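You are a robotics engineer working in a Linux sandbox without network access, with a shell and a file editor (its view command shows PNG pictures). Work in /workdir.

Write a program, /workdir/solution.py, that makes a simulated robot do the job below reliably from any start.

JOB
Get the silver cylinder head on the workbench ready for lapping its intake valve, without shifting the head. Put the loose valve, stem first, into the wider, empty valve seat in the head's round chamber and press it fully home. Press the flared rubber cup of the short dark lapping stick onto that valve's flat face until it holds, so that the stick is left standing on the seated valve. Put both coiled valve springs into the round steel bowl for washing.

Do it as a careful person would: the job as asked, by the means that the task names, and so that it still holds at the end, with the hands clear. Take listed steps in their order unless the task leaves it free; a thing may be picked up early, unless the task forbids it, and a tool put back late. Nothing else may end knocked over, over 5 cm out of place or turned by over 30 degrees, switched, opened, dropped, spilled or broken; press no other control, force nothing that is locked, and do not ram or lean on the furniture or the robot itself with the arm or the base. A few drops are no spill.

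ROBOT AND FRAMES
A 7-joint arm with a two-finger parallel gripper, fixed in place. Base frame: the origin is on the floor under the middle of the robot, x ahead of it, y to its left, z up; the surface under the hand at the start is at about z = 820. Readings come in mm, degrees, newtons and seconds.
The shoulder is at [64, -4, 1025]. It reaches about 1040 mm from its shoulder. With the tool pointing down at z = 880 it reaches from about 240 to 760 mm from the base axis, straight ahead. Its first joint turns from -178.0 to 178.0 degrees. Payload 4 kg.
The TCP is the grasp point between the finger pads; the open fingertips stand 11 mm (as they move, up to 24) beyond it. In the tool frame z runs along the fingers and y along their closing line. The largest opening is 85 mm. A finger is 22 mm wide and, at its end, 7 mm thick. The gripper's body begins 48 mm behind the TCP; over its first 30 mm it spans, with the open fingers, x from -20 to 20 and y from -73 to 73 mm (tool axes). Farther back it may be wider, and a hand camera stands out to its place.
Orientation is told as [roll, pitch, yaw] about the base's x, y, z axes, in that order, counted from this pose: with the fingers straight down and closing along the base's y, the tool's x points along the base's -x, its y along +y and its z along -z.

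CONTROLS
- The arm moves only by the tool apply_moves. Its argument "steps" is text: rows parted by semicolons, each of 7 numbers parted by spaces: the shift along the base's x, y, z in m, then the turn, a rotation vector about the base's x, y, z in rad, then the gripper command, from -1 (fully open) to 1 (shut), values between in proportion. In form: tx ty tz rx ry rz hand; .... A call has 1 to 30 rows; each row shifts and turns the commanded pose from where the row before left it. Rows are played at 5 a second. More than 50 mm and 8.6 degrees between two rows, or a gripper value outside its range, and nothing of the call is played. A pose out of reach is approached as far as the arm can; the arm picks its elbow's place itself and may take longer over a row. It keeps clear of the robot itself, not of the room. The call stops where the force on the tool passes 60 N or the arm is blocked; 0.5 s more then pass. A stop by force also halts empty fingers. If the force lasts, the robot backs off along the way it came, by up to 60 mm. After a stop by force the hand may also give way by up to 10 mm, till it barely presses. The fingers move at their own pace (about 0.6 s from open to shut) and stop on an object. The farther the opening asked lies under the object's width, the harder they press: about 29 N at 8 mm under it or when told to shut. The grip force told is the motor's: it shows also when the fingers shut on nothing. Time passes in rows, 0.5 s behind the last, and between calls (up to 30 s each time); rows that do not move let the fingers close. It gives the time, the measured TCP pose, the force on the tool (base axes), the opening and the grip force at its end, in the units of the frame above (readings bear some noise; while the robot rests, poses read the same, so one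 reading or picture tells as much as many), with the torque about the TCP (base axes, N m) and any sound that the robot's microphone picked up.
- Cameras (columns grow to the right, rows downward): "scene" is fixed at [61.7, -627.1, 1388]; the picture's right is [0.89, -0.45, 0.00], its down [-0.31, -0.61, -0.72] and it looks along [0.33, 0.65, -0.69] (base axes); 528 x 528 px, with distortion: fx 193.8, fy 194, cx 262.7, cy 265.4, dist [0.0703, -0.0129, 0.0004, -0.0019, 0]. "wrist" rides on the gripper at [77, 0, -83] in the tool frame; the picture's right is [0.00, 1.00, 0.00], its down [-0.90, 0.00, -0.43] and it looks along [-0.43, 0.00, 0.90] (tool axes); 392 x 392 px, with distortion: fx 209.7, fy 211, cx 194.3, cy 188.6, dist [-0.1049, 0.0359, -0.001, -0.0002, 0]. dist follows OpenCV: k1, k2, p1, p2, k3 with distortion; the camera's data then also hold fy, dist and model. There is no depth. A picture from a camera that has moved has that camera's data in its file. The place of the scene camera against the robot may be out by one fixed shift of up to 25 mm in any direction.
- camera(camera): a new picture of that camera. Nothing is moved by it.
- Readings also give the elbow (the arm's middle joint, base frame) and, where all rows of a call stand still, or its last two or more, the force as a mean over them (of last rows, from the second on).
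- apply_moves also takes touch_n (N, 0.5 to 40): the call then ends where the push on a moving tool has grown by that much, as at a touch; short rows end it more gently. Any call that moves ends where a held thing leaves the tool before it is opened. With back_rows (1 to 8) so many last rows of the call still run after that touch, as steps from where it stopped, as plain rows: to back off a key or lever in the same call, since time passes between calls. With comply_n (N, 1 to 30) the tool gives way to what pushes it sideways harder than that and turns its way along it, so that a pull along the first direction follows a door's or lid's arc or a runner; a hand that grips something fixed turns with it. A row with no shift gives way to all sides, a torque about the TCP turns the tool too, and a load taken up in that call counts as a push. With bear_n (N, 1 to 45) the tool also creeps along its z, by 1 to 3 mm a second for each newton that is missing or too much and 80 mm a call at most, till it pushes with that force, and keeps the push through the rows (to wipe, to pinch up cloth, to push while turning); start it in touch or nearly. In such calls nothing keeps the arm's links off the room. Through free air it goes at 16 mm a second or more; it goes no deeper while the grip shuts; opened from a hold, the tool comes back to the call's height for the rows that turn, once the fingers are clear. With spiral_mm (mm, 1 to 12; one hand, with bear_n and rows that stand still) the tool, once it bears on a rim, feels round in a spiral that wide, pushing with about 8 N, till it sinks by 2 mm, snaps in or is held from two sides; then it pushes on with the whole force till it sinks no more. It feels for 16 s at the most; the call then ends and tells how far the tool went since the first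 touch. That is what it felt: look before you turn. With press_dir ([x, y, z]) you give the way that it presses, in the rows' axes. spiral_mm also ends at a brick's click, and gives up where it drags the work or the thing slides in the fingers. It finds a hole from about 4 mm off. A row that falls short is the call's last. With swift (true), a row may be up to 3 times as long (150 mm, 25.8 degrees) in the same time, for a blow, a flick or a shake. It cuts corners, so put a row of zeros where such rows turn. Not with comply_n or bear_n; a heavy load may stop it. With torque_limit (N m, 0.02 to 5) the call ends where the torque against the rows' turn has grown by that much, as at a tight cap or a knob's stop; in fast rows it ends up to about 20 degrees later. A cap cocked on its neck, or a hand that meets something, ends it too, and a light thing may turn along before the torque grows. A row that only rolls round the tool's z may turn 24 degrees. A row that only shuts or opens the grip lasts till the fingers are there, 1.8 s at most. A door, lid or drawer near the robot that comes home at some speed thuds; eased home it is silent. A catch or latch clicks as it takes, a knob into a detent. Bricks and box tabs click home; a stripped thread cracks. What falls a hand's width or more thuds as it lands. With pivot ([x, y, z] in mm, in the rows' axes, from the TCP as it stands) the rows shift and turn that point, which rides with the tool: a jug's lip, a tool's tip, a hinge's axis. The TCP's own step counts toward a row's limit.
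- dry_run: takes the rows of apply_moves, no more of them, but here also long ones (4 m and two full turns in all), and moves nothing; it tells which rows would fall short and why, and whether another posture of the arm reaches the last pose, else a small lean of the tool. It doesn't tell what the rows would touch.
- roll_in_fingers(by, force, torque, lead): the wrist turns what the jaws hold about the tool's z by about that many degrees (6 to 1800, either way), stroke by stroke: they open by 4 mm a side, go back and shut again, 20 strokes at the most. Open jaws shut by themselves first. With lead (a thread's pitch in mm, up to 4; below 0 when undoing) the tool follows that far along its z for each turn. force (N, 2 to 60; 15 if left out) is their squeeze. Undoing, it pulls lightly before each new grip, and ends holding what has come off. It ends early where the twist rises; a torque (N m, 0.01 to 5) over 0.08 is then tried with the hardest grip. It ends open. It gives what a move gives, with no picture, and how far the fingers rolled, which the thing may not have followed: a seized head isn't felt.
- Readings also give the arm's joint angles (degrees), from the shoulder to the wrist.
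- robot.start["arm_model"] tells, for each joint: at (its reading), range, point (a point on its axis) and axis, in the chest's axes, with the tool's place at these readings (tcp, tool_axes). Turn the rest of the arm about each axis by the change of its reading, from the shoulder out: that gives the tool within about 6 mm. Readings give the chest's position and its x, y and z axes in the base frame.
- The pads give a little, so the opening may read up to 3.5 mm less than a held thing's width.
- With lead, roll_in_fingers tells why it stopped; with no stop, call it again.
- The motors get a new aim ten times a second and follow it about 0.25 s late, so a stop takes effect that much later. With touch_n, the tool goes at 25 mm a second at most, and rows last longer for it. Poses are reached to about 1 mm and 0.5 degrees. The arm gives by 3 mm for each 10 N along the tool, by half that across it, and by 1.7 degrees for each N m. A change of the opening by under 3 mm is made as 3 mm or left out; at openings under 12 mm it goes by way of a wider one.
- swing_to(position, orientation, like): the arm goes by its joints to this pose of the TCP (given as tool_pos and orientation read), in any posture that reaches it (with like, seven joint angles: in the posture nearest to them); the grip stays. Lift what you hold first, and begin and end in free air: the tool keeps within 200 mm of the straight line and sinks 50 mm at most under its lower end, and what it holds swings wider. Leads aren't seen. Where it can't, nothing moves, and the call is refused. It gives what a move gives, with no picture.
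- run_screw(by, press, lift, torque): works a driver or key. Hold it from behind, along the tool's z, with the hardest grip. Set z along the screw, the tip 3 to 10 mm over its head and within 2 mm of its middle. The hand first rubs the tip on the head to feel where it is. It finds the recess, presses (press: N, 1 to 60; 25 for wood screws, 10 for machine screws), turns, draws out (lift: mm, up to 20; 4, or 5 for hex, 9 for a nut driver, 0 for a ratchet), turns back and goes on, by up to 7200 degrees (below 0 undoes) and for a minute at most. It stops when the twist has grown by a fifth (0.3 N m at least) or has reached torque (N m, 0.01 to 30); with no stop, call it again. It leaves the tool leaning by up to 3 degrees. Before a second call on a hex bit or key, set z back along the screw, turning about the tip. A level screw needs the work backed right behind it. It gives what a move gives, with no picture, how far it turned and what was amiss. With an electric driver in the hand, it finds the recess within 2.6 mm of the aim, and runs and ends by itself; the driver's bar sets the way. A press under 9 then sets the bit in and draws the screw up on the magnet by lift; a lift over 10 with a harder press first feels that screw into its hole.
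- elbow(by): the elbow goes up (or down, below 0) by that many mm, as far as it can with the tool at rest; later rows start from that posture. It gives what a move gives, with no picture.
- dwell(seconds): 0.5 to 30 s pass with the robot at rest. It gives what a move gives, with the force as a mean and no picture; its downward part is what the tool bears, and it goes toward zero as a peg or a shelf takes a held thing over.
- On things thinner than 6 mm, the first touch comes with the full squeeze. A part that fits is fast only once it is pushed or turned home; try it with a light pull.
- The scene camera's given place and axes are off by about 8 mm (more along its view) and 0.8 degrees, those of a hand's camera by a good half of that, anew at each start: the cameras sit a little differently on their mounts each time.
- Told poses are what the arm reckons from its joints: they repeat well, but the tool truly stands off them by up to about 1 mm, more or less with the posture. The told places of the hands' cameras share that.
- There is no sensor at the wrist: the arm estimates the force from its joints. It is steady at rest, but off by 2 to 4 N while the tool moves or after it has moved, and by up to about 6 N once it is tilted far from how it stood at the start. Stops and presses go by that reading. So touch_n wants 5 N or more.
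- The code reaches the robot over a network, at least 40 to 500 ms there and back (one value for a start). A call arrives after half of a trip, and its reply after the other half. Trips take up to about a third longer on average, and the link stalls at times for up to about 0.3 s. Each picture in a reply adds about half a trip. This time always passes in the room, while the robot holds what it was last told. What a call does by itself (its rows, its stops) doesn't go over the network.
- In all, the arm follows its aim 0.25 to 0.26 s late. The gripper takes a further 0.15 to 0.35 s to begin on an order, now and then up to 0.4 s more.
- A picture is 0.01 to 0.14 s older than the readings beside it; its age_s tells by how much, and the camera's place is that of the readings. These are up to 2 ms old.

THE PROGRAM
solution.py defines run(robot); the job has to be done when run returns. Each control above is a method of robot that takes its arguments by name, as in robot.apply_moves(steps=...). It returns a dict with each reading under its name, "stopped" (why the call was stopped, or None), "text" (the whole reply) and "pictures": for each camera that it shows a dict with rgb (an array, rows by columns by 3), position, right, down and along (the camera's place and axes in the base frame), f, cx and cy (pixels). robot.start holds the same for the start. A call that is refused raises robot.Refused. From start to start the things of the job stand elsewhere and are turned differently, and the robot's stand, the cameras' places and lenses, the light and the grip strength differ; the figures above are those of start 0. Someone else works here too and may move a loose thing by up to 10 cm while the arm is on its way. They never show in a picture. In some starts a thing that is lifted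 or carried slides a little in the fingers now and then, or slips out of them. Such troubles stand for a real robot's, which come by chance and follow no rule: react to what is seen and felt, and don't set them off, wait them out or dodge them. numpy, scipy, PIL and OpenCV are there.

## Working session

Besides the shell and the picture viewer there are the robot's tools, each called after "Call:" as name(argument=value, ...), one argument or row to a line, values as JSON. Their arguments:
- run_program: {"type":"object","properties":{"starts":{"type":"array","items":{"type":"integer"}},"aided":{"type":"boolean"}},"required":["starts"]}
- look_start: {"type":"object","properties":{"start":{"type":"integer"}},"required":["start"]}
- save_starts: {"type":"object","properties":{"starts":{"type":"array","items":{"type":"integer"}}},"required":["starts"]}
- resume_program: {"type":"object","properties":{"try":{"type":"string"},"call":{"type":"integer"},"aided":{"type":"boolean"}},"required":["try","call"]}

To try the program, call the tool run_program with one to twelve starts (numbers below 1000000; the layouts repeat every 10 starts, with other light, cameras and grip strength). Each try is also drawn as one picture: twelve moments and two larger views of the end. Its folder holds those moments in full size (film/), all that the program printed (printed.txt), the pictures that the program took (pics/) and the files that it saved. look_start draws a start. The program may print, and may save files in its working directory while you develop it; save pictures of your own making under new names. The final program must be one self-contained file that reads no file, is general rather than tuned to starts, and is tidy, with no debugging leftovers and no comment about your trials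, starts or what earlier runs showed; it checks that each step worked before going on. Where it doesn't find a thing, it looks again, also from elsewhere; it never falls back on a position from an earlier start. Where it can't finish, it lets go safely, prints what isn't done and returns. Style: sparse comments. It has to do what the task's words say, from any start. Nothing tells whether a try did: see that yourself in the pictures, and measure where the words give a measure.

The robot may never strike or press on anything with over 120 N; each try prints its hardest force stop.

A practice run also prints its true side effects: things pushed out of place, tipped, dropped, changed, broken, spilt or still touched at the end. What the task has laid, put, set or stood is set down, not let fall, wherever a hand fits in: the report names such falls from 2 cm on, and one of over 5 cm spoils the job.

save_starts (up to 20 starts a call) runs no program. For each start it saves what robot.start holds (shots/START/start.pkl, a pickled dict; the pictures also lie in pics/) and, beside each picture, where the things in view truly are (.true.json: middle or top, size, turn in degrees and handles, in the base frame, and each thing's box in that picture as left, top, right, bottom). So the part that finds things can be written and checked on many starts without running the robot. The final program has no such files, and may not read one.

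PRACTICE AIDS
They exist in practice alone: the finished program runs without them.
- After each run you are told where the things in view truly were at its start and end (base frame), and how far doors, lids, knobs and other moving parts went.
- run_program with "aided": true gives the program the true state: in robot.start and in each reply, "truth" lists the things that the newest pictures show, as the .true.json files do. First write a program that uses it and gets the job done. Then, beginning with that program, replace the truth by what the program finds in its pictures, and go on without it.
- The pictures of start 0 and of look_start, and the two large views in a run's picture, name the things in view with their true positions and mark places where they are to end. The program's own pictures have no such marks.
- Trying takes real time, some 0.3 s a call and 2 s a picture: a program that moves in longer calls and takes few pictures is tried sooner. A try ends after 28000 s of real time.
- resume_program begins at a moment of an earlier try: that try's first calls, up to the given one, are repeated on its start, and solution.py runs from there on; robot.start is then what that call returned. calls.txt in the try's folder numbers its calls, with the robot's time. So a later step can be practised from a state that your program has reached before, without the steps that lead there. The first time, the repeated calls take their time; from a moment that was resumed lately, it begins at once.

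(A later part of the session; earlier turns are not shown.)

```bash
cd /workdir; cat dev/p2_vision.py
```

```text
# ---------------------------------------------------------------- vision

class View:
    """A picture of the hand camera at the tool pose p, R."""

    def __init__(self, pic, p, R, gap, camera):
        self.p, self.R, self.camera = p, R, camera
        self.f = np.array([pic["f"], pic.get("fy", pic["f"])])
        self.c = np.array([pic["cx"], pic["cy"]])
        self.dist = np.array(pic.get("dist", np.zeros(5)), float)
        self.rgb = cv2.GaussianBlur(np.asarray(pic["rgb"], np.float32), (0, 0), 0.6)
        self.gray = self.rgb.mean(2)
        self.tone, self.open = np.log(self.gray + 10), np.ones_like(self.gray)
        for part in finger_parts(gap) + [corners((-20, 20), (-38, 38), (-95, -57))]:
            self.hide(p + part @ R.T)

    def with_gray(self, gray):
        view = copy.copy(self)
        view.gray, view.tone = gray, np.log(gray + 10)
        return view

    def blue(self):
        """A copy in which rust and oil do not shine."""
        return self.with_gray(self.rgb[..., 2])

    def steel(self):
        """A copy in which bare steel is light and wood is dark."""
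        rgb = cv2.GaussianBlur(self.rgb, (0, 0), 0.7) + 10
        return self.with_gray(100 * (rgb[..., 2] / rgb[..., 0]) ** 2 * (rgb.mean(2) / 100) ** 0.3)

    def since(self, earlier, z):
        """A copy whose gray, from 0 to 1, tells what has changed since an earlier picture from the same pose."""
        plane = self.middle(z) + corners((-120, 120), (-120, 120), (0,))
        warp = cv2.getPerspectiveTransform(*(view.project(plane).astype(np.float32) for view in (earlier, self)))
        before = cv2.warpPerspective(earlier.tone, warp, self.tone.shape[::-1], borderMode=cv2.BORDER_REPLICATE)
        change = np.abs(self.tone - before - np.median(self.tone - before)) - 0.6 * np.hypot(*np.gradient(before))
        return self.with_gray(np.clip(change / 0.3, 0, 1))

    def keep_changed(self):
        self.open = self.open * ndimage.maximum_filter(ndimage.uniform_filter(self.gray, 3) > 0.45, 11)

    def hide(self, points):
        hull = cv2.convexHull(np.round(self.project(points)).astype(np.int32))
        self.open = cv2.polylines(cv2.fillConvexPoly(self.open.copy(), hull, 0), [hull], True, 0, 3)

    def pose(self):
        place, axes = self.camera.mount()
        return self.p + self.R @ place, self.R @ axes

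    def project(self, P):
        eye, axes = self.pose()
        q = (P - eye) @ axes
        n = q[..., :2] / np.maximum(q[..., 2:], 5.0)
        k1, k2, p1, p2, k3 = self.dist
        x, y = np.clip(n[..., 0], -1.3, 1.3), np.clip(n[..., 1], -1.3, 1.3)
        r = np.minimum(x * x + y * y, 2.2)
        skew = np.stack([2 * p1 * x * y + p2 * (r + 2 * x * x), p1 * (r + 2 * y * y) + 2 * p2 * x * y], -1)
        return (n * (1 + r * (k1 + r * (k2 + r * k3)))[..., None] + skew) * self.f + self.c

    def middle(self, z):
        """Where the middle of the picture's open part lies at height z."""
        eye, axes = self.pose()
        ray = axes @ [0, -0.1, 1]
        return eye + ray * (z - eye[2]) / min(ray[2], -0.2)

    def scale(self, P):
        return self.f[0] / np.linalg.norm(P - self.pose()[0])

    def read(self, image, uv, outside="nearest"):
        return ndimage.map_coordinates(image, [uv[..., 1], uv[..., 0]], order=1, mode=outside)

    def shade(self, P):
        return self.read(self.gray, self.project(P))

    def shows(self, uv):
        return self.read(self.open, uv, "constant") > 0.99

    def tint(self, uv):
        """The colour at these pixels, without its brightness."""
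        colour = np.log(np.stack([self.read(self.rgb[..., k], uv) for k in range(3)], -1) + 10)
        return colour - colour.mean(-1, keepdims=True)

    def edges(self, uv, normal, sign, reach):
        """For each outline point: how far along its normal the nearest edge lies, and how clear it is."""
        t = np.arange(-reach - 1, reach + 1.01, 0.5)
        g = self.read(self.gray, uv[:, None] + t[:, None] * normal[:, None])
        slope, t, rows = g[:, 2:] - g[:, :-2], t[1:-1], np.arange(len(uv))
        slope = np.where(sign[:, None] == 0, np.abs(slope), slope * sign[:, None])
        i = 1 + np.argmax((slope * np.exp(-0.5 * (t / reach) ** 2))[:, 1:-1], 1)
        for _ in range(2):
            i = np.clip(i + np.argmax([slope[rows, i + k] for k in (-1, 0, 1)], 0) - 1, 1, len(t) - 2)
        a, b, c = (slope[rows, i + k] for k in (-1, 0, 1))
        offset = t[i] + 0.25 * np.clip((a - c) / np.minimum(a - 2 * b + c, -1e-6), -2, 2)
        return offset, np.clip(6 * b / (g[rows, i + 1] + 25) - 0.2, 0, 1) * (b >= np.maximum(a, c))


class Camera:
    """The hand camera's mount: as given at the start, plus a fitted shift and turn."""

    def __init__(self, pic, p, R):
        axes = np.array([pic["right"], pic["down"], pic["along"]], float).T
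        self.place, self.axes = R.T @ (pic["position"] - p), Rot.from_matrix(R.T @ axes).as_matrix()
        self.fix = np.zeros(6)

    def mount(self):
        return self.place + self.axes @ self.fix[:3], self.axes @ cv2.Rodrigues(np.radians(self.fix[3:]))[0]


def fit_edges(outline, x, sigma, views, reaches):
    """Adjusts x till outline(x, view) lies on the pictures' edges; also gives the share of it that does."""
    x = np.array(x, float)
    start, sigma = x.copy(), np.array(sigma, float)
    for reach in reaches:
        H, g = np.diag(sigma ** -2.0), (start - x) / sigma ** 2
        found = visible = 0.0
        for view in views:
            uv, normal, sign = outline(x, view)
            offset, clear = view.edges(uv, normal, np.nan_to_num(sign), reach)
            seen = view.shows(uv) & view.shows(uv + offset[:, None] * normal) & ~np.isnan(sign)
            if seen.any():
                J = np.stack([((outline(x + d, view)[0] - uv) * normal).sum(1) / 0.02 for d in 0.02 * np.eye(len(x))], 1)
                w = seen * clear / (1 + (offset / (0.3 * reach)) ** 2) ** 2
                H += J.T @ (J * w[:, None])
                g += J.T @ (w * offset)
                found += (seen * clear * np.exp(-offset ** 2)).sum()
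                visible += seen.sum()
        x += np.linalg.solve(H, g)
    return x, found / max(visible, 40)


def contrast(view, uv, normal, sign, scale):
    """How well light and dark match an outline, how plain it is around and how sharp; None if it is hidden."""
    uv, normal, sign = (a[np.abs(sign) == 1] for a in (uv, normal, sign))
    weight = 1 / (np.linalg.norm(uv[:, None] - uv, axis=2) < 1.5).sum(1)
    step = normal * max(1.3, 1.2 * scale)
    seen = view.shows(uv + step) & view.shows(uv - step)
    if weight @ seen <= 0.6 * weight.sum():
        return None
    uv, normal, sign, weight, step = (a[seen] for a in (uv, normal, sign, weight, step))
    good = np.tanh(sign * (view.read(view.tone, uv + step) - view.read(view.tone, uv - step)) / 0.25)
    parts = [np.average(good[sign == k], weights=weight[sign == k]) for k in np.unique(sign)]
    around = view.read(view.tone, uv + 3 * step)
    offset, clear = view.edges(uv, normal, sign, 2)
    plain = np.average(np.exp(-((around - np.median(around)) / 0.4) ** 2), weights=weight)
    return 0.5 * (np.mean(parts) + min(parts)), plain, np.average(clear * np.exp(-offset ** 2), weights=weight)


def flat_outline(shape, pose, view):
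    """Pixels, normals and edge signs of a level shape at pose = (x, y, z, yaw)."""
    axes = turn(Z, pose[3])[:, :2]
    P = pose[:3] + shape[:, :2] @ axes.T
    uv = view.project(P)
    along = unit(view.project(P + (shape[:, [3, 2]] * [-0.5, 0.5]) @ axes.T) - uv)
    return uv, along[:, ::-1] * [-1, 1], shape[:, 4]


def fit_flat(shape, pose, sigma, views, reaches=(4, 3, 2, 2)):
    return fit_edges(lambda x, view: flat_outline(shape, x, view), pose, sigma, views, reaches)


def find_flat(shape, z, view, yaws, cell, count, near=None):
    """The best few (score, pose) of a level shape at height z, by matching the directions of its edges."""
    mid, size = (view.middle(z), 480) if near is None else (near, 240)
    steps = (np.arange(size) - size // 2) * cell
    grid = np.stack(np.broadcast_arrays(mid[0] + steps[None], mid[1] + steps[:, None], z), -1)
    uv = view.project(grid)
    gy, gx = np.gradient(cv2.GaussianBlur(view.read(view.tone, uv), (0, 0), 0.9))
    spectrum = fft.fft2(((gx + 1j * gy) / (np.hypot(gx, gy) + 0.04) * view.shows(uv)).astype(np.complex64))
    best, angle = np.zeros((size, size), np.float32), np.zeros((size, size))
    for yaw in yaws:
        spin = np.exp(1j * np.radians(yaw))
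        p = np.round((shape[:, 0] + 1j * shape[:, 1]) * spin / cell)
        kernel = np.zeros((size, size), np.complex64)
        np.add.at(kernel, (p.imag.astype(int), p.real.astype(int)), (shape[:, 2] + 1j * shape[:, 3]) * spin * shape[:, 4])
        score = fft.ifft2(spectrum * np.conj(fft.fft2(kernel))).real / len(shape)
        angle[score > best] = yaw
        best = np.maximum(best, score)
    i, j = np.nonzero((best == cv2.dilate(best, np.ones((11, 11)))) & (best > 0.1))
    return [(float(best[i[k], j[k]]), np.r_[grid[i[k], j[k]], angle[i[k], j[k]]])
            for k in np.argsort(-best[i, j])[:count]]


def head_in(view, z, yaws, near=None):
    """The head's pose in one picture, and the share of its outline that matches."""
    fits = [fit_flat(HEAD, pose, (10, 10, 15, 5), [view]) for _, pose in find_flat(HEAD, z, view, yaws, 2.0, 2, near)]
    return max(fits, key=lambda fit: fit[1], default=(None, 0))


class Part:
    """A small part at rest on a floor; x holds the place of its middle and the bearing of its axis."""

    def __init__(self, rest, x, floor):
        self.rest, self.x, self.floor = rest, np.array(x, float), floor
        self.kind, self.body, self.standing = rest.kind, rest.body, rest.pitch == -90
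        self.score = 0.0

    def pose(self, x=None):
        x = self.x if x is None else x
        axis = heading(x[2], self.rest.pitch)
        return np.r_[x[:2] - axis[:2] * self.body.length / 2, self.floor + self.rest.rise], axis

    def at(self, s):
        top, axis = self.pose()
        return top + s * axis

    @property
    def middle(self):
        return self.at(self.body.length / 2)

    def points(self):
        return self.body.points(*self.pose())

    def rate(self, views):
        """Scores it in the views that show it, above 0 if it is beyond doubt; a single view counts for less."""
        marks = [contrast(v, *self.body.outline(*self.pose(), v), v.scale(self.middle)) for v in views]
        marks = [match * (0.2 + 0.3 * plain) + 0.5 * sharp for match, plain, sharp in filter(None, marks)]
        self.score = sum(marks) / (len(marks) + 0.3 * (len(marks) < min(2, len(views))) + 1e-9) - self.rest.doubt
        return self.score

    def fit(self, views, reaches=(3, 2, 2)):
        self.x = fit_edges(lambda x, v: self.body.outline(*self.pose(x), v), self.x, (4, 4, 8), views, reaches)[0]
        return self.rate(views)


def rough_poses(rest, view, floor, near):
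    body = rest.body
    if rest.pitch == -90:
        ends = [(ring(0, 0, body.r[0], body.face or 1, 1.5), rest.rise), (ring(0, 0, body.r[-1], 1, 1.5), 1)]
        return [pose for shape, z in ends for _, pose in find_flat(shape, floor + z, view, [0], 1.5, 12, near)]
    z = floor + rest.rise + np.sin(np.radians(rest.pitch)) * body.length / 2
    return [pose for _, pose in find_flat(body.footprint(), z, view, range(0, 360, 5), 1.5, 8, near)]


def perched(kind, views, head):
    """The part of a kind that has turned up on the head, in whatever pose, from views of what has changed."""
    body = HELD_BODIES[kind]
    costs = [(0.42 - view.gray) * view.open / view.scale(head[:3]) ** 2 / len(views) for view in views]

    def misfit(x):
        axis = heading(x[3], x[4])
        return sum((cost * body.silhouette(x[:3] - axis * body.length / 2, axis, view)).sum() for cost, view in zip(costs, views))

    def change(P):
        return sum(view.shade(P) for view in views)

    spots, fits = to_base(head, corners(range(-66, 88, 3), range(-60, 62, 3), range(-6, 37, 3))), []
    spots, simplex = spots[np.argsort(-change(spots))[:2000]], np.diag([3, 3, 5, 8, 10], -1)[:, :5]
    for pitch in (0, -20, -45, -85):
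        starts = []
        for yaw in range(0, 360, 10):
            line = np.outer(np.linspace(-0.48, 0.48, 9) * body.length, heading(yaw, pitch))
            starts.append(np.r_[spots[change(spots[:, None] + line).sum(1).argmax()], yaw, pitch])
        fits += [optimize.minimize(misfit, x, method="Nelder-Mead", options={"initial_simplex": x + simplex, "maxfev": 200})
                 for x in sorted(starts, key=misfit)[:2] if misfit(x) < 0]
    for x in cheapest((fit.fun, fit.x) for fit in fits if fit.fun < -100 and fit.x[2] > head[2] - 12 and fit.x[4] < 30):
        pitch = x[4] if x[4] > -75 else -90
        rest = min((r for r in RESTS if r.kind == kind and r.grip), key=lambda r: abs(r.pitch - pitch))
        rise = x[2] - heading(0, pitch)[2] * body.length / 2 - head[2]
        return [Part(rest._replace(body=body, pitch=pitch, rise=rise - 1), x[[0, 1, 3]], head[2] + 1)]
    return []


class Held:
    """A part in the fingers; x holds its top end in the tool frame, its pivot about y and its skew."""

    def __init__(self, part, p, R):
        axis = R.T @ part.pose()[1]
        top = R.T @ (part.at(part.rest.grip) - p) * [1, 0, 1] - part.rest.grip * axis
        self.part, self.body = part, HELD_BODIES[part.kind]
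        self.x = np.r_[top, bearing(axis[[2, 0]]), np.degrees(np.arcsin(np.clip(axis[1], -1, 1)))]
        self.grip_pivot, self.grip_tilt = self.x[3], turn(Z, -yaw_of(R)) @ R

    def pose(self, x=None):
        x = self.x if x is None else x
        return x[:3], heading(x[3], x[4])[[1, 2, 0]]

    @property
    def end(self):
        top, axis = self.pose()
        return top + self.body.length * axis

    def points(self):
        return self.body.points(*self.pose())

    def upright(self, yaw):
        """Tool axes that point the part straight down."""
        return turn(Z, yaw) @ turn(X, -self.x[4]) @ turn(Y, -self.x[3]) @ DOWN

    def measure(self, views):
        """Fits the pose to pictures with different backgrounds, of which the brightest is kept."""
        view = views[0].with_gray(np.max([v.gray for v in views], 0))

        def outline(x, view):
            top, axis = self.pose(x)
            uv, normal, sign = self.body.outline(view.p + view.R @ top, view.R @ axis, view)
            return uv - x[5] * normal, normal, sign  # glare makes dark things look thinner

        trials = []
        for pivot in (0, -5, 5, -10, 10, -16, 16, -24, 24):
            start = np.r_[self.x + [0, 0, 0, pivot, 0], 0.3]
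            x, share = fit_edges(outline, start, (2, 0.7, 2, 5, 3, 0.3), [view], (6, 4, 3, 2, 2))
            uv, normal, sign = outline(x, view)
            end = view.project(view.p + view.R @ (x[:3] + self.body.length * self.pose(x)[1]))
            near_end = np.linalg.norm(uv - end, axis=1) < 2 * self.body.r[-1] + 3
            match, plain, _ = contrast(view, uv, normal, np.where(near_end, sign, np.nan), 1.5) or (0, 0, 0)
            trials.append((share + 0.5 * match * plain - 0.002 * abs(x[3] - self.x[3]), x[:5]))
        score, x = max(trials, key=lambda t: t[0])
        if score > 0.5:
            self.x = x
        return score > 0.5
```

```bash
cd /workdir; cat dev/p3_motion.py
```

```text
# ---------------------------------------------------------------- motion

class Bench:
    """What is known of the things that the hand has to keep clear of."""

    def __init__(self, scene_camera):
        self.z, self.scene_camera = BENCH_Z, np.array(scene_camera, float)
        self.head = self.bowl = self.tray = None
        self.parts = []

    def note(self, kind, parts, around, radius):
        """Replaces what was known of such parts around a place."""
        self.parts = [p for p in self.parts if p.kind != kind or apart(p.middle, around) > radius] + parts

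    def in_bowl(self, place):
        return self.bowl is not None and apart(place, self.bowl) < 62

    def outside_tray(self, P):
        return box_distance(to_local(self.tray, P)[..., :2], (-89, -49), (89, 49)) - 31

    def floor_at(self, place):
        in_tray = self.tray is not None and self.outside_tray(np.r_[place[:2], self.z]) < -10
        return self.z + (4 if self.in_bowl(place) else 2 if in_tray else 0)

    def clearance(self, P, but=None):
        """The least distance of the points from all that stands on the bench."""
        gaps = [np.linalg.norm(P - self.scene_camera, axis=1) - 120]
        if self.head is not None:
            gaps += [box_distance(to_local(self.head, P), *box) for box in HEAD_BOXES]
        if self.bowl is not None:
            out = np.linalg.norm(P[:, :2] - self.bowl[:2], axis=1)
            gaps.append(line_distance(np.c_[out, P[:, 2] - self.z], (59, 4), (69, BOWL_HEIGHT - 3)) - 4)
        if self.tray is not None:
            gaps.append(line_distance(np.c_[self.outside_tray(P), P[:, 2] - self.z], (-17, 2), (-5, TRAY_HEIGHT - 3)) - 4)
        gaps += [part.body.distance(*part.pose(), P) for part in self.parts if part is not but]
        return float(min(gap.min() for gap in gaps))


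class Arm:
    """Moves the hand, keeps its readings and notices when a held part is lost."""

    def __init__(self, robot, bench):
        self.robot, self.bench, self.held, self.opening = robot, bench, None, 85.0
        self.take(robot.start)
        self.camera = Camera(robot.start["pictures"]["wrist"], self.p, self.R)

    def take(self, reply):
        self.p = np.array(reply["tool_pos"], float)
        self.R = Rot.from_euler("xyz", reply["orientation"], degrees=True).as_matrix() @ DOWN
        self.gap, self.stopped, self.text = reply["finger_gap"], reply["stopped"], reply["text"]
        self.joints, self.elbow = np.array(reply["joint angles"], float), reply["elbow"]
        if self.held and (self.gap < 2.5 or "left the tool" in self.text):
            kind, self.held = self.held.part.kind, None
            raise Dropped(kind)

    def rows(self, path, step, angle=8.0):
        rows, p0, R0 = [], self.p, self.R
        for p, R in path:
            w = Rot.from_matrix(R @ R0.T).as_rotvec()
            n = int(max(np.linalg.norm(p - p0) / step, np.degrees(np.linalg.norm(w)) / angle)) + 1
            rows += [np.r_[(p - p0) / 1000, w] / n] * n
            p0, R0 = p, R
        return rows

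    def steps(self, rows):
        return ";".join(" ".join(f"{v:.6f}" for v in (*row, 1 - self.opening / 42.5)) for row in rows)

    def play(self, rows, **options):
        for i in range(0, len(rows), 30):
            self.take(self.robot.apply_moves(steps=self.steps(rows[i:i + 30]), **options))
            if self.stopped:
                break

    def follow(self, path, step=45.0):
        self.play(self.rows(path, min(step, 30) if self.held else step) + [STILL] * 2)
        if self.stopped or np.linalg.norm(self.p - path[-1][0]) > 25:
            raise Stuck("the arm did not get where it was sent")

    def shift(self, by, step=20.0):
        self.follow([(self.p + by, self.R)], step)

    def settle(self, p, R, tolerance=0.4):
        for _ in range(3):
            self.follow([(p, R)], 15)
            if np.linalg.norm(self.p - p) < tolerance:
                break

    def feel(self, p, R, force, step):
        """Moves toward p till the hand touches something; tells whether it did."""
        self.play(self.rows([(p, R)], step), touch_n=force)
        return bool(self.stopped)

    def sink(self, depth):
        """Goes down in short steps, gentler than a stop by force; tells whether it got all the way."""
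        aim, count = self.p[2], int(np.ceil(depth / 2.1))
        for _ in range(count):
            aim -= depth / count
            self.play([np.r_[0, 0, -depth / count / 1000, 0, 0, 0], STILL])
            if self.stopped or self.p[2] > aim + 1.1:
                return False
        return True

    def press(self, force):
        self.play([STILL] * 6, bear_n=force, press_dir=[0, 0, -1])

    def grip(self, opening):
        self.held, self.opening = None, opening
        self.play([STILL] * 4)

    def cramped(self):
        return np.abs(self.joints[::2]).max() > 145 or self.joints[5] < -25 or self.elbow[2] < SHOULDER[2] + 50

    def unwind(self):
        """Rises and takes up a posture high over the bench that leaves every joint room."""
        top, roll = self.bench.z + 290, self.joints[6]
        heights = np.arange(self.p[2] + 25, top - 30, 25)
        turns = np.linspace(0, np.clip(roll, -150, 150) - roll, len(heights) + 1)[1:]
        self.play(self.rows([within_reach(np.r_[self.p[:2], z], turn(Z, a) @ self.R) for z, a in zip(heights, turns)], 30))
        if self.p[2] < top - 90:
            return
        for angle in (np.clip(bearing(self.p - SHOULDER), -40, 40), 0.0):
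            p = np.r_[SHOULDER[:2], top] + 460 * heading(angle)
            orientation = Rot.from_matrix(tool_axes(angle + 180, -18) @ DOWN.T).as_euler("xyz", degrees=True)
            with contextlib.suppress(self.robot.Refused):
                self.take(self.robot.swing_to(position=p.tolist(), orientation=orientation.tolist(),
                                              like=[float(angle), 30, 0, 80, 0, 70, 0]))
                return

    def points(self, p, R, opening=None):
        """Points of the hand and of what it holds, at a pose."""
        if opening is None and self.held:
            return p + np.r_[hand_points(round(self.gap)), self.held.points()] @ R.T
        return p + hand_points(round(self.opening if opening is None else opening)) @ R.T

    def route(self, p, R):
        """The lowest way to a pose that stays well over everything."""
        least = self.bench.z + (LOW if self.held or apart(p, self.p) < 130 else HIGH)
        for height in least + np.arange(0, 300, 20):
            path = transit(np.r_[self.p[:2], max(self.p[2], height)], self.R, np.r_[p[:2], max(p[2], height)], R)
            path = [within_reach(*pose) for pose in path]
            swept = (self.points(*pose) for pose in path)
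            if all(P[:, 2].min() > least and self.bench.clearance(P) > 16 for P in swept):
                return path + [(p, R)]
        return None

    def plan(self, options):
        """The route to the first option that the arm can follow, and that option: a list of poses."""
        if self.cramped():
            self.unwind()
        near = (o for o in options if all(apart(within_reach(p, R)[0], p) < 4 for p, R in o))
        for poses in itertools.islice(near, 20):
            path = self.route(*poses[0])
            if path:
                reply = self.robot.dry_run(steps=self.steps(self.rows(path + poses[1:], 1000, 180)))
                if "would fall short" not in reply["text"]:
                    return path, poses
        return None, None

    def travel(self, options):
        """Goes to the first pose of the first possible option and returns that option."""
        path, poses = self.plan(options)
        if path is None:
            raise Stuck("no clear way there")
        self.follow(path)
        return poses

    def visit(self, p, R, room=16):
        """Goes to a pose if it leaves that much room and can be reached; tells whether it did."""
        path = self.bench.clearance(self.points(p, R)) > room and self.plan([[(p, R)]])[0]
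        if path:
            self.follow(path)
        return bool(path)

    def view(self):
        return View(self.robot.camera(camera="wrist")["pictures"]["wrist"], self.p, self.R, self.gap, self.camera)

    def aim(self, target, height, spin, lean):
        """The pose at a height over the bench from which the camera sees the target, above the fingers in its picture."""
        R, (place, axes) = tool_axes(easy_yaw(target) + spin, lean), self.camera.mount()
        ray, beside = R @ axes @ [0, -0.35 if self.held else -0.1, 1], target - R @ place
        return beside + ray * (self.bench.z + height - beside[2]) / ray[2], R

    def look(self, target, stands, count):
        """Pictures of a place from the first few possible stands: (height, spin, lean)."""
        if not self.held:
            self.opening = 85.0
        return list(itertools.islice((self.view() for stand in stands if self.visit(*self.aim(target, *stand))), count))
```

```bash
cd /workdir; cat dev/p4_job.py
```

```text
# ---------------------------------------------------------------- the job

SWEEPS = [(460, -18, (40, 13, -14, -41)), (560, -42, (-45, -20, 5, 30, 55)), (380, -12, (75, 45, 15, -15, -45, -70))]
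HEAD_STANDS = [(210, 0, -25), (140, 0, -40), (160, -80, -20), (160, 80, -20), (170, 0, 0), (160, 40, -45), (160, -40, -45)]
PART_STANDS = [(225, 35, -42), (225, -50, -10), (225, -35, -42), (225, 50, -10), (225, 0, -25), (225, 20, -55),
               (225, -20, -55), (225, 90, -10), (225, -90, -10)]
SEAT_STANDS = [(175, 0, -22), (175, 40, -25), (175, -40, -25), (200, 0, -35)]
SIDE_STANDS = [(185, 35, -55), (185, -35, -55), (185, 0, -55), (225, 60, -50), (225, -60, -50)]
TOP_STANDS = [(225, 0, -18), (225, 40, -25), (225, -40, -25), (225, 90, -18), (225, -90, -18), (225, 0, -5)]


class Job:
    def __init__(self, robot):
        self.robot = robot
        self.bench = Bench(robot.start["pictures"]["scene"]["position"])
        self.arm = Arm(robot, self.bench)
        self.overview, self.last_seen, self.fitted, self.failed = [], {}, [], []

    # finding things

    def sweep(self, radius, lean, bearings):
        """Pictures from an arc high over the bench."""
        middle = np.r_[SHOULDER[:2], self.bench.z + 290]
        return [self.arm.view() for angle in bearings
                if self.arm.visit(middle + radius * heading(angle), tool_axes(angle + 180, lean), 60)]

    def find_head(self):
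        bench = self.bench
        self.arm.unwind()
        for sweep, rise in itertools.product(SWEEPS, (0, 35, -35)):
            if rise == 0:
                views = self.sweep(*sweep)
                self.overview += views
            fits = [head_in(view, BENCH_Z + HEAD_HEIGHT + rise, range(0, 360, 4)) for view in views]
            pose, share = max(fits, key=lambda fit: fit[1], default=(None, 0))
            if share > 0.45:
                bench.head = pose
                close, sides = self.arm.look(pose[:3], HEAD_STANDS, 5), self.arm.look(pose[:3], SIDE_STANDS, 2)
                if self.calibrate(self.overview + close + sides):
                    self.overview += close[:1] + sides
                    self.find_tray(self.overview)
                    bench.bowl = next(iter(self.rough_bowls(self.overview)), None)
                    return True
                bench.head = None
        return False

    def calibrate(self, views):
        """Fits the head's pose and the camera's mount together to where each view has the head."""
        bench, camera = self.bench, self.arm.camera
        camera.fix, marks = np.zeros(6), []
        for view in views:
            pose, share = head_in(view, bench.head[2], bench.head[3] + np.array([-3, 0, 3]), bench.head)
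            if share > 0.45:
                marks.append((view, flat_outline(HEAD, pose, view)[0]))
        if len(marks) < 4:
            return False

        def misfit(x):
            camera.fix = x[4:]
            errors = [(flat_outline(HEAD, x[:4], view)[0] - uv)[view.shows(uv)].ravel() for view, uv in marks]
            return np.r_[np.arcsinh(np.concatenate(errors)) / 6, (x / sigma)[4:]]

        sigma = np.array([20, 20, 15, 10, 5, 5, 10, 0.5, 0.5, 0.5])
        fit = optimize.least_squares(misfit, np.r_[bench.head, np.zeros(6)], x_scale=sigma)
        good = np.median(np.abs(fit.fun)) < 0.2
        camera.fix = fit.x[4:] * good
        if good:
            bench.head, bench.z = fit.x[:4], fit.x[2] - HEAD_HEIGHT
        return good

    def refit_head(self, views):
        """The head's pose as it appears from where the hand now is."""
        pose, share = fit_flat(HEAD, self.bench.head, (2, 2, 0.5, 0.5), views)
        return pose if share > 0.4 else self.bench.head

    def find_tray(self, views, near=None):
        found = [(score, view, pose) for view in views
                 for score, pose in find_flat(TRAY, self.bench.z + TRAY_HEIGHT, view, range(0, 180, 4), 2.0, 1, near)]
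        score, view, pose = max(found, key=lambda f: f[0], default=(0, None, None))
        if score > 0.52:
            self.bench.tray = fit_flat(TRAY, pose, (10, 10, 0.01, 5), [view])[0]

    def rough_bowls(self, views, least=0.42, near=None):
        z, poses = self.bench.z + BOWL_HEIGHT, []
        found = [f for view in views for f in find_flat(BOWL_RIM, z, view.steel(), [0], 2.0, 2, near)]
        for score, pose in sorted(found, key=lambda f: -f[0]):
            if score > least and all(apart(pose, other) > 60 for other in poses):
                poses.append(pose)
        return poses

    def bowl_places(self):
        if self.bench.bowl is not None:
            yield self.bench.bowl
        for sweep in SWEEPS:
            yield from self.rough_bowls(self.sweep(*sweep))[:3]

    def bowl_in(self, view, near):
        """The bowl's pose from a picture that looks into it, or None."""
        bench = self.bench
        for _, pose in find_flat(BOWL_FLOOR, bench.z + 4, view, [0], 2.0, 2, near):
            pose, share = fit_flat(BOWL_FLOOR, pose, (5, 5, 0.01, 0.01), [view])
            pose[2] = bench.z + BOWL_HEIGHT
            rim = contrast(view.steel(), *flat_outline(BOWL_RIM, pose, view), 3 * view.scale(pose[:3]))
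            if share > 0.4 and (rim is None or rim[0] > 0.15):
                return pose
        return None

    def look_into_bowl(self):
        """Finds the bowl anew and returns the springs in it."""
        bench = self.bench
        for guess in self.bowl_places():
            for _ in range(2):
                views = self.clear_views(self.arm.look(np.r_[guess[:2], bench.z + 30], TOP_STANDS, 2))
                pose = next((p for p in (self.bowl_in(v, guess) for v in views[::-1]) if p is not None), None)
                if pose is not None and apart(pose, guess) < 30:
                    springs = [p for p in self.candidates("spring", views, pose) if p.score > 0 and apart(p.middle, pose) < 62]
                    bench.bowl = pose
                    bench.note("spring", springs, pose, 160)
                    return springs
                guess = next(iter(self.rough_bowls(views)), None) if pose is None else pose
                if guess is None:
                    break
                bench.bowl = guess
        raise Stuck("the bowl is not to be found")

    def clear_views(self, views):
        """Copies of the views, in blue light, with the head and the held part left out."""
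        views = [view.blue() for view in views]
        for view in views:
            for low, high in HEAD_BOXES:
                view.hide(to_base(self.bench.head, corners(*zip(low, high))))
            if self.arm.held:
                view.hide(view.p + self.arm.held.points() @ view.R.T)
        return views

    def candidates(self, kind, views, near=None):
        """Possible parts of a kind in the views, the likeliest first."""
        bench, rough = self.bench, []
        for rest, view in itertools.product((r for r in RESTS if r.kind == kind), views):
            for pose in rough_poses(rest, view, bench.z + 1, near):
                part = Part(rest, pose[[0, 1, 3]], bench.floor_at(pose))
                if 200 < apart(pose, SHOULDER) < 950 and part.rate([view]) > -0.3 and part.fit([view]) > -0.15:
                    part.score += part.rate(views)
                    rough.append(part)
        parts = distinct(rough, lambda a, b: a.rest is b.rest and apart(a.at(0), b.at(0)) < 6)[:10]
        for part in parts:
            part.score = part.fit(views) - 0.08 * max(self.failures(part) - 1, 0)
        return distinct(parts, lambda a, b: line_distance(a.middle, b.at(0), b.at(b.body.length)) < 16)

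    def inspect(self, kind, place, again=True):
        """Looks closely at a place; returns the parts of a kind there that are still to be fetched."""
        bench, place = self.bench, np.r_[place[:2], self.bench.z + 20]
        views = self.clear_views(self.arm.look(place, PART_STANDS, 2))
        if bench.tray is None or apart(place, bench.tray) < 200:
            self.find_tray(views, place)
        parts = [part for part in self.candidates(kind, views, place) if part.score > 0][:2 if kind == "spring" else 1]
        bench.note(kind, parts, place, 120 if kind == "spring" else np.inf)
        parts = [part for part in parts if self.wanted(part)]
        if again and parts and apart(parts[0].middle, place) > 70:
            return self.inspect(kind, parts[0].middle, False)
        return parts

    def failures(self, part):
        return sum(apart(part.middle, place) < 8 for place in self.failed)

    def wanted(self, part):
        return part.kind != "spring" or not self.bench.in_bowl(part.middle)

    def follow_up(self, kind, views):
        """Inspects the likeliest places that wide views show."""
        parts = [part for part in self.candidates(kind, self.clear_views(views)) if part.score > -0.15 and self.wanted(part)]
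        return (self.inspect(kind, part.middle) for part in parts[:2])

    def on_head(self, kind, changes):
        bench = self.bench
        views = [copy.copy(view) for view in changes if view.shows(view.project(bench.head[None, :3]))]
        for view, part in itertools.product(views, self.fitted):
            view.hide(part)
        parts = perched(kind, views, bench.head) if len(views) > 1 else []
        bench.note(kind, parts, bench.head, 100)
        return parts

    def searches(self, kind):
        """What ever wider searches turn up: where it last was, where the overview has changed, and all over."""
        if kind in self.last_seen:
            yield self.inspect(kind, self.last_seen[kind])
            changes = [self.arm.view().since(old, self.bench.head[2]) for old in self.overview if self.arm.visit(old.p, old.R)]
            yield self.on_head(kind, changes)
            for view in changes:
                view.keep_changed()
            yield from self.follow_up(kind, changes)
        yield from self.follow_up(kind, self.overview)
        for sweep in SWEEPS:
            yield from self.follow_up(kind, self.sweep(*sweep))

    def find(self, kind):
        parts = next(filter(None, self.searches(kind)), None)
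        if parts is None:
            raise Stuck(f"the {kind} is not to be found")
        return parts

    def bare_places(self, near):
        """Places within easy reach where the overview shows nothing but wood, the barest and nearest first."""
        angles = bearing(self.bench.head[:3] - SHOULDER) + np.arange(-32, 33, 4)
        places = np.vstack([SHOULDER + r * heading(angles) for r in range(400, 641, 40)])
        places[:, 2] = self.bench.z
        disc = np.vstack([r * heading(np.arange(0, 360, 15)) for r in (12, 28, 44, 60)])
        pixels = [(view, view.project(places[:, None] + disc)) for view in self.overview]
        seen = np.array([view.shows(uv) for view, uv in pixels])
        tint = np.array([view.tint(uv) for view, uv in pixels])
        wood = seen & (np.linalg.norm(tint - np.median(tint[seen], 0), axis=-1) < 0.1)
        bareness = wood.sum((0, 2)) / (seen.sum((0, 2)) + 5)
        return places[np.argsort(np.linalg.norm(places - near, axis=1) / 3000 - bareness)[:8]]

    # taking and leaving things

    def grasps(self, part):
        """The ways to grip a part that leave room for the hand, the best first: (poses, width, opening)."""
        bench, width, yaw = self.bench, WIDTHS[part.kind], part.x[2]
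        if part.rest.grip is None or min(bench.clearance(part.points() + rise * Z, part) for rise in (36, 50, 70)) < -2:
            return []
        point = part.at(part.rest.grip)
        if point[2] < part.floor + 1:
            return []
        if part.standing:
            turns = [(easy_yaw(point) + spin, lean, width, abs(lean + 12) / 5)
                     for spin in range(-150, 151, 15) for lean in (0, -12, -20, -27, -35)]
        elif part.kind == "spring":
            turns = [(yaw + flip, lean, part.body.length if flip % 180 else width, flip % 180 / 9 + abs(lean) / 5)
                     for flip in (0, 90, 180, 270) for lean in (0, -12, 12, -25, 25)]
        else:
            turns = [(yaw + 180, lean, width, abs(lean + 27) / 2)
                     for lean in (-17, -22, -27, -33, -40) if workable(90 + part.rest.pitch + lean)]
            turns += [(yaw + flip, lean, width, 40 - flip / 20 + abs(lean) / 3)
                      for flip in (0, 180) for lean in (0, -12, 12, -25, 25, -40, 40)]
        rated, depth = [], max(0.8 * (point[2] - part.floor), point[2] - part.floor - 2.5)
        for yaw, lean, width, cost in turns:
            R = tool_axes(yaw, lean)
            slope = abs(R[2, 0]) + 1e-6
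            inset = min(11, depth / 2 / slope)
            cover = min(11.7, (depth - inset * slope) / -R[2, 2])
            p = point - R @ [np.sign(R[2, 0]) * (inset - 11), 0, fingertip(width) - cover]
            rooms = {slack: min(bench.clearance(self.arm.points(p + rise * Z, R, width + slack), part)
                                for rise in (0, 15, 35, 55)) for slack in (20, 13, 8)}
            merits = [(min(room, 12) + slack / 3, slack) for slack, room in rooms.items() if room > 1.5]
            if merits:
                merit, slack = max(merits)
                cost += abs(wrap(yaw - easy_yaw(point))) / 40 - merit
                rated.append((cost, ([(p + 50 * Z, R), (p, R)], width, width + slack)))
        return cheapest(rated)

    def grasp(self, part):
        """Takes a part up; None if there is no way to grip it, False if the try failed."""
        arm = self.arm
        options = self.grasps(part)
        arm.opening = WIDTHS[part.kind] + 20
        path, poses = arm.plan(option[0] for option in options)
        if path is None:
            return None
        _, width, opening = next(option for option in options if option[0] is poses)
        arm.follow(path)
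        self.last_seen[part.kind] = part.middle
        before = copy.copy(part)
        if part.floor < self.bench.head[2]:
            if part.fit([arm.view().blue()], (5, 3, 2, 2)) < -0.25 or apart(part.middle, before.middle) > 6:
                part.x = before.x
                if not self.failures(part):  # it may have been moved; a second inspection settles that
                    return False
        spin = turn(Z, 0 if part.standing else part.x[2] - before.x[2])
        p = part.at(part.rest.grip) + spin @ (poses[1][0] - before.at(part.rest.grip))
        R = spin @ poses[1][1]
        arm.grip(opening)
        arm.settle(p + 45 * Z, R, 0.8)
        if not arm.feel(p + 3 * Z, R, 8, 5):
            arm.settle(p, R, 0.6)
        if arm.p[2] < p[2] + 6:
            arm.grip(0)
            if abs(arm.gap - width) < 3:
                self.bench.parts.remove(part)
                arm.held = Held(part, arm.p, arm.R)
                arm.shift(45 * (Z if part.rest.pitch > -20 else -part.pose()[1]), 10)
                return True
            arm.grip(opening)
        arm.shift(50 * Z)
        return False

    def nudge(self, part):
        """Pushes a part that cannot be gripped toward free bench with the shut fingers; one that stands topples."""
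        arm, bench, body, rated = self.arm, self.bench, part.body, []
        if part.floor > bench.head[2]:
            raise Stuck(f"the {part.kind} lies on the head where it cannot be gripped")
        spots = [3] if part.standing else [s for s in (2, body.length - 1) if body.radius(s) > 4]
        home = self.bare_places(part.middle)[0]
        for way in heading(np.arange(0, 360, 30)):
            free = [bench.clearance(part.points() + k * way, part) for k in (0, 15, 30, 60, 90)]
            strays = apart(part.middle + 60 * way, home) > max(apart(part.middle, home) - 10, 200)
            if min(free) < min(free[0], 5) - 3 or strays and free[0] > 30:
                continue
            for s, spin, lean in itertools.product(spots, range(-120, 121, 30), (0, -25, -45)):
                point = part.at(s)
                R = tool_axes(easy_yaw(point) + spin, lean)
                tips = corners((-11, 11), (-7.5, 7.5), (fingertip(0),)) @ R.T
                p = point - tips.mean(0) - way * (body.radius(s) + np.ptp(tips @ way) / 2 + 5)
                p[2] = max(part.floor + 2.5, point[2] - 8) - tips[:, 2].min()
                over, end = p - 60 * R[:, 2], p + 65 * way
                room = min(bench.clearance(arm.points(q, R, 0)) for q in np.r_[np.linspace(p, over, 4), [over + 40 * Z]])
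                if room > 2 and all(bench.clearance(arm.points(q, R, 0), part) > 2 for q in np.linspace(end, p, 3, False)):
                    cost = abs(spin) / 20 - lean / 5 - min(room, 8) - min(free[-1], 60) / 2 - 10 * way @ unit(home - point)
                    rated.append((cost, [(over, R), (p, R), (end, R)]))
        arm.opening = 0.0
        _, start, end = arm.travel(cheapest(rated))
        if not arm.feel(*start, 8, 5):
            arm.feel(*end, 9, 5)
        self.last_seen[part.kind] = part.middle + arm.p - start[0]
        arm.shift(-50 * arm.R[:, 2])

    def fetch(self, kind):
        """Finds a part and takes it up; one that rests awkwardly is first moved to a better place."""
        self.failed = []
        for _ in range(10):
            parts = self.find(kind)
            taken = next((result for result in map(self.grasp, parts) if result is not None), None)
            if taken is None:
                self.arm.unwind()
                taken = self.grasp(parts[0])
            if taken is None:
                self.nudge(parts[0])
            elif not taken:
                self.failed.append(self.last_seen[kind])
            elif kind == "spring" or self.arm.held.part.standing or workable(self.arm.held.x[3]):
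                return
            else:
                self.put_aside()
        raise Stuck(f"the {kind} could not be gripped")

    def resting(self, yaw, middle, floor):
        """The pose in which the held part rests on a floor as it did before."""
        held = self.arm.held
        R = turn(Z, yaw) @ turn(Y, held.grip_pivot - held.x[3]) @ held.grip_tilt
        top, axis = held.pose()
        p = np.r_[middle[:2], 0] - R @ (top + axis * held.body.length / 2)
        p[2] = floor - (held.points() @ R[2]).min()
        return p, R

    def set_down(self, p, R, opening):
        """Lowers the held part till it touches, lets go and rises."""
        arm = self.arm
        if not arm.feel(p + 8 * Z, R, 7, 5):
            arm.feel(p - 3 * Z, R, 5, 1.2)
        arm.grip(opening)
        arm.shift(70 * Z)

    def put_aside(self):
        """Sets the held part down on bare bench, pointing away from the robot where it can."""
        arm, held, rated = self.arm, self.arm.held, []
        for (rank, place), spin in itertools.product(enumerate(self.bare_places(held.part.middle)), range(-150, 151, 30)):
            p, R = self.resting(easy_yaw(place) + spin, place, self.bench.z)
            askew = 0 if held.part.standing else wrap(bearing(R @ held.pose()[1]) - bearing(place - SHOULDER))
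            room = min(self.bench.clearance(arm.points(p, R)), 50)
            if room > 5:
                rated.append(((abs(askew) + 0.5 * abs(spin)) / 4 + 2 * rank - room, [(p + 40 * Z, R), (p, R)]))
        pose = arm.travel(cheapest(rated))[1]
        self.last_seen[held.part.kind] = pose[0]
        self.set_down(*pose, arm.gap + 15)

    def line_up(self, spot):
        """Turns the held part upright and measures it against the head's bare top.

        Returns the tool pose that puts its lower end on a spot of the head.
        """
        arm, held, head = self.arm, self.arm.held, self.bench.head
        for _ in range(3):
            steep = held.x[3] > 20
            spins = (-120, 120, -150, 150, -170, 170, -100, 100) if steep else (wrap(yaw_of(arm.R) - easy_yaw(arm.p)), 0, 40, -40)
            options = []
            for spin in spins:
                R = held.upright(easy_yaw(head[:3]) + spin)
                ray = R @ (held.end - arm.camera.mount()[0])
                ahead = unit(ray * [1, 1, 0])
                start = to_base(head, BARE_PATCH) + ray * 25 / min(ray[2], -40) - R @ held.end
                end = to_base(head, spot) - R @ held.end - (22 if held.part.kind == "valve" else 0) * Z
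                body = hand_points(round(arm.gap))
                if self.bench.clearance(end + body[body[:, 2] < -30] @ R.T) > 6:
                    options.append([(start - 14 * ahead, R), (start, R), (start + 14 * ahead, R), (end, R)])
            poses, views = arm.travel(options), []
            for pose in poses[:3]:
                arm.follow([pose])
                views.append(arm.view())
            before = held.x.copy()
            if not held.measure(views):
                raise Stuck(f"the {held.part.kind} does not sit in the fingers as it should")
            if np.abs(held.x - before)[3:].max() < 4:
                break
        R = held.upright(yaw_of(arm.R))
        return to_base(self.refit_head(views), spot) - R @ held.end, R

    # the valve

    def seat_is_filled(self):
        """Compares the intake seat with the face of the exhaust valve beside it."""
        bench = self.bench
        views = self.arm.look(bench.head[:3], SEAT_STANDS, 1)
        if not views:
            raise Stuck("the head cannot be looked at")
        bench.head = self.refit_head(views)
        disc = np.vstack([r * heading(np.arange(0, 360, 20)) for r in (2, 4, 6, 8)])
        intake, exhaust = (views[0].shade(to_base(bench.head, seat + disc)) for seat in (SEAT, EXHAUST))
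        return np.percentile(intake, 25) > 0.7 * np.median(exhaust)

    def find_guide(self, p, R, misses):
        """Pecks at the likeliest spots around p till the stem goes into the valve guide."""
        arm = self.arm
        spots = np.array(list(itertools.product(np.arange(-4, 4.1, 0.2), repeat=2))) @ [X, Y]
        spread = (spots @ R[:, 1] / 0.6) ** 2 + (spots @ np.cross(R[:, 1], Z) / 1.0) ** 2
        catches = np.linalg.norm(spots[:, None] - spots, axis=2) < 0.7
        arm.settle(np.r_[p[:2], arm.p[2]], R, 1.0)
        arm.settle(p + 36 * Z, R)
        if not arm.sink(32):
            return False
        for _ in range(9):
            missed = sum(np.linalg.norm(spots - miss, axis=1) < 0.7 for miss in misses)
            belief = (1 + spread / 4) ** -3 * 0.15 ** missed
            arm.settle(p + spots[np.argmax(catches @ belief)] + 3.5 * Z, R, 0.3)
            misses.append((arm.p - p) * [1, 1, 0])
            if arm.sink(10):
                return True
            arm.shift(2 * Z)
        return False

    def insert_valve(self):
        arm, misses = self.arm, []
        for _ in range(3):
            p, R = self.line_up(GUIDE)
            if self.find_guide(p, R, misses):
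                fingers = arm.p + finger_parts(arm.gap)[0] @ arm.R.T
                arm.sink(fingers[:, 2].min() - self.bench.head[2] - 1.5)
                arm.grip(34)
                arm.shift(-40 * arm.R[:, 2])
                return
            arm.follow([(np.r_[arm.p[:2], p[2] + 55], arm.R)], 10)
        raise Stuck("the stem does not find the valve guide")

    def press_valve(self):
        """Presses on the valve's face with the shut fingers; tells whether it lies at the seat's height."""
        arm, head = self.arm, self.bench.head
        p = to_base(head, SEAT + 2 * Y) + fingertip(0) * Z
        yaws = sorted((head[3], head[3] + 180), key=lambda yaw: abs(wrap(yaw - easy_yaw(p))))
        arm.opening = 0.0
        R = arm.travel([(p + 50 * Z, tool_axes(yaw)), (p, tool_axes(yaw))] for yaw in yaws)[0][1]
        arm.settle(p + 40 * Z, R)
        if not arm.feel(p + 6 * Z, R, 7, 4):
            arm.feel(p - 4 * Z, R, 7, 1.2)
        arm.press(22)
        height = arm.p[2] - p[2]
        arm.shift(60 * Z)
        return abs(height) < 2.5

    def seat_valve(self):
        if not self.seat_is_filled():
            self.fetch("valve")
            self.insert_valve()
        if not (self.seat_is_filled() and self.press_valve()):
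            return False
        self.fitted.append(to_base(self.bench.head, SEAT + 13 * heading(np.arange(0, 360, 30))))
        return True

    # the stick

    def stick_stands(self):
        """Whether, seen from two sides, a line up from the valve is dark all along against the bright head."""
        head, seat = self.bench.head, to_base(self.bench.head, SEAT)
        stick = Part(next(r for r in RESTS if r.kind == "stick" and r.pitch == -90), [*seat[:2], 0], seat[2])
        self.bench.note("stick", [stick], seat, 30)
        lines = seat + corners(range(-4, 5), range(-4, 5), range(3, 52)).reshape(81, -1, 3)
        top = to_base(head, corners(range(-40, 45, 5), range(-40, 45, 5), (0,)))
        shades = [view.shade(lines) / np.percentile(view.shade(top), 75) for view in self.arm.look(stick.middle, SIDE_STANDS, 2)]
        if shades and np.percentile(np.hstack(shades), 85, axis=1).min() < 0.5:
            self.fitted.append(stick.points())
            return True
        self.bench.parts.remove(stick)
        return False

    def stand_stick(self):
        arm = self.arm
        self.fetch("stick")
        p, R = self.line_up(SEAT)
        arm.settle(np.r_[p[:2], arm.p[2]], R, 1.0)
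        for offset, force in ((0, 12), (4, 12), (-4, 12), (0, 20)):
            spot = p + offset * np.cross(R[:, 1], Z)
            arm.settle(spot + 14 * Z, R)
            arm.feel(spot - 6 * Z, R, 8, 2)
            sounds = arm.text
            arm.press(force)
            if "snap" in sounds + arm.text:
                break
        else:
            raise Stuck("the cup does not take hold")
        arm.grip(40)
        arm.shift(60 * Z)
        self.last_seen["stick"] = p
        return self.stick_stands()

    # the springs

    def lower_into_bowl(self):
        arm, bench, opening = self.arm, self.bench, self.arm.gap + 11
        for _ in range(4):
            rated, before = [], bench.bowl
            for angle, spin in itertools.product(range(0, 360, 30), range(-90, 91, 30)):
                place = before[:3] + 21 * heading(angle)
                p, R = self.resting(easy_yaw(place) + spin, place, bench.z + 4)
                room = min(bench.clearance(arm.points(p, R, opening)), bench.clearance(arm.points(p, R)))
                rated.append((abs(spin) / 30 - min(room, 16), [(p + 78 * Z, R), (p, R)]))
            p, R = arm.travel(cheapest(rated))[1]
            seen = self.rough_bowls(self.clear_views([arm.view()]), 0.15, before)[:1]
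            if not any(apart(pose, before) < 8 for pose in seen):
                self.look_into_bowl()
                if apart(bench.bowl, before) > 8:
                    continue
                arm.travel([[(p + 78 * Z, R)]])
            self.set_down(p, R, opening)
            return
        raise Stuck("the bowl is not where it was seen")

    def wash_springs(self):
        for _ in range(2):
            if len(self.look_into_bowl()) >= 2:
                return True
            self.fetch("spring")
            self.lower_into_bowl()
        return len(self.look_into_bowl()) >= 2

    # the whole

    def attempt(self, step, tries):
        """Repeats a step till it has worked, with empty fingers after each try; a slip costs a quarter of a try."""
        while tries > 0:
            tries -= 1
            for action in (step, self.recover):
                try:
                    if action():
                        return True
                except (Stuck, Dropped, self.robot.Refused) as trouble:
                    print(f"{action.__name__}: {trouble}")
                    if isinstance(trouble, Dropped):
                        self.last_seen[trouble.kind] = self.arm.p
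                        tries += 0.75
        return False

    def recover(self):
        """Empties the hand, onto bare bench or else straight down, and takes it clear."""
        arm = self.arm
        if arm.held:
            with contextlib.suppress(Stuck):
                self.put_aside()
        if arm.held:
            self.last_seen[arm.held.part.kind] = arm.p
            self.set_down(arm.p - (arm.points(arm.p, arm.R)[:, 2].min() - self.bench.z) * Z, arm.R, arm.gap + 15)
        arm.unwind()


def workable(pivot):
    """Whether a part held at this angle to the fingers can be set upright into the head."""
    return 38 < pivot < 73


def distinct(parts, same):
    """The parts by falling score, without those that repeat a better one."""
    kept = []
    for part in sorted(parts, key=lambda p: -p.score):
        if not any(same(part, other) for other in kept):
            kept.append(part)
    return kept


def run(robot):
    job = Job(robot)
    head = job.attempt(job.find_head, 2)
    valve = head and job.attempt(job.seat_valve, 4)
    stick = valve and job.attempt(job.stand_stick, 4)
    springs = head and job.attempt(job.wash_springs, 5)
    undone = [what for what, done in (("seating the valve", valve), ("standing the stick on the valve", stick),
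                                      ("putting both springs into the bowl", springs)) if not done]
    print("Not done: " + ", ".join(undone) if undone else "All done.")
```

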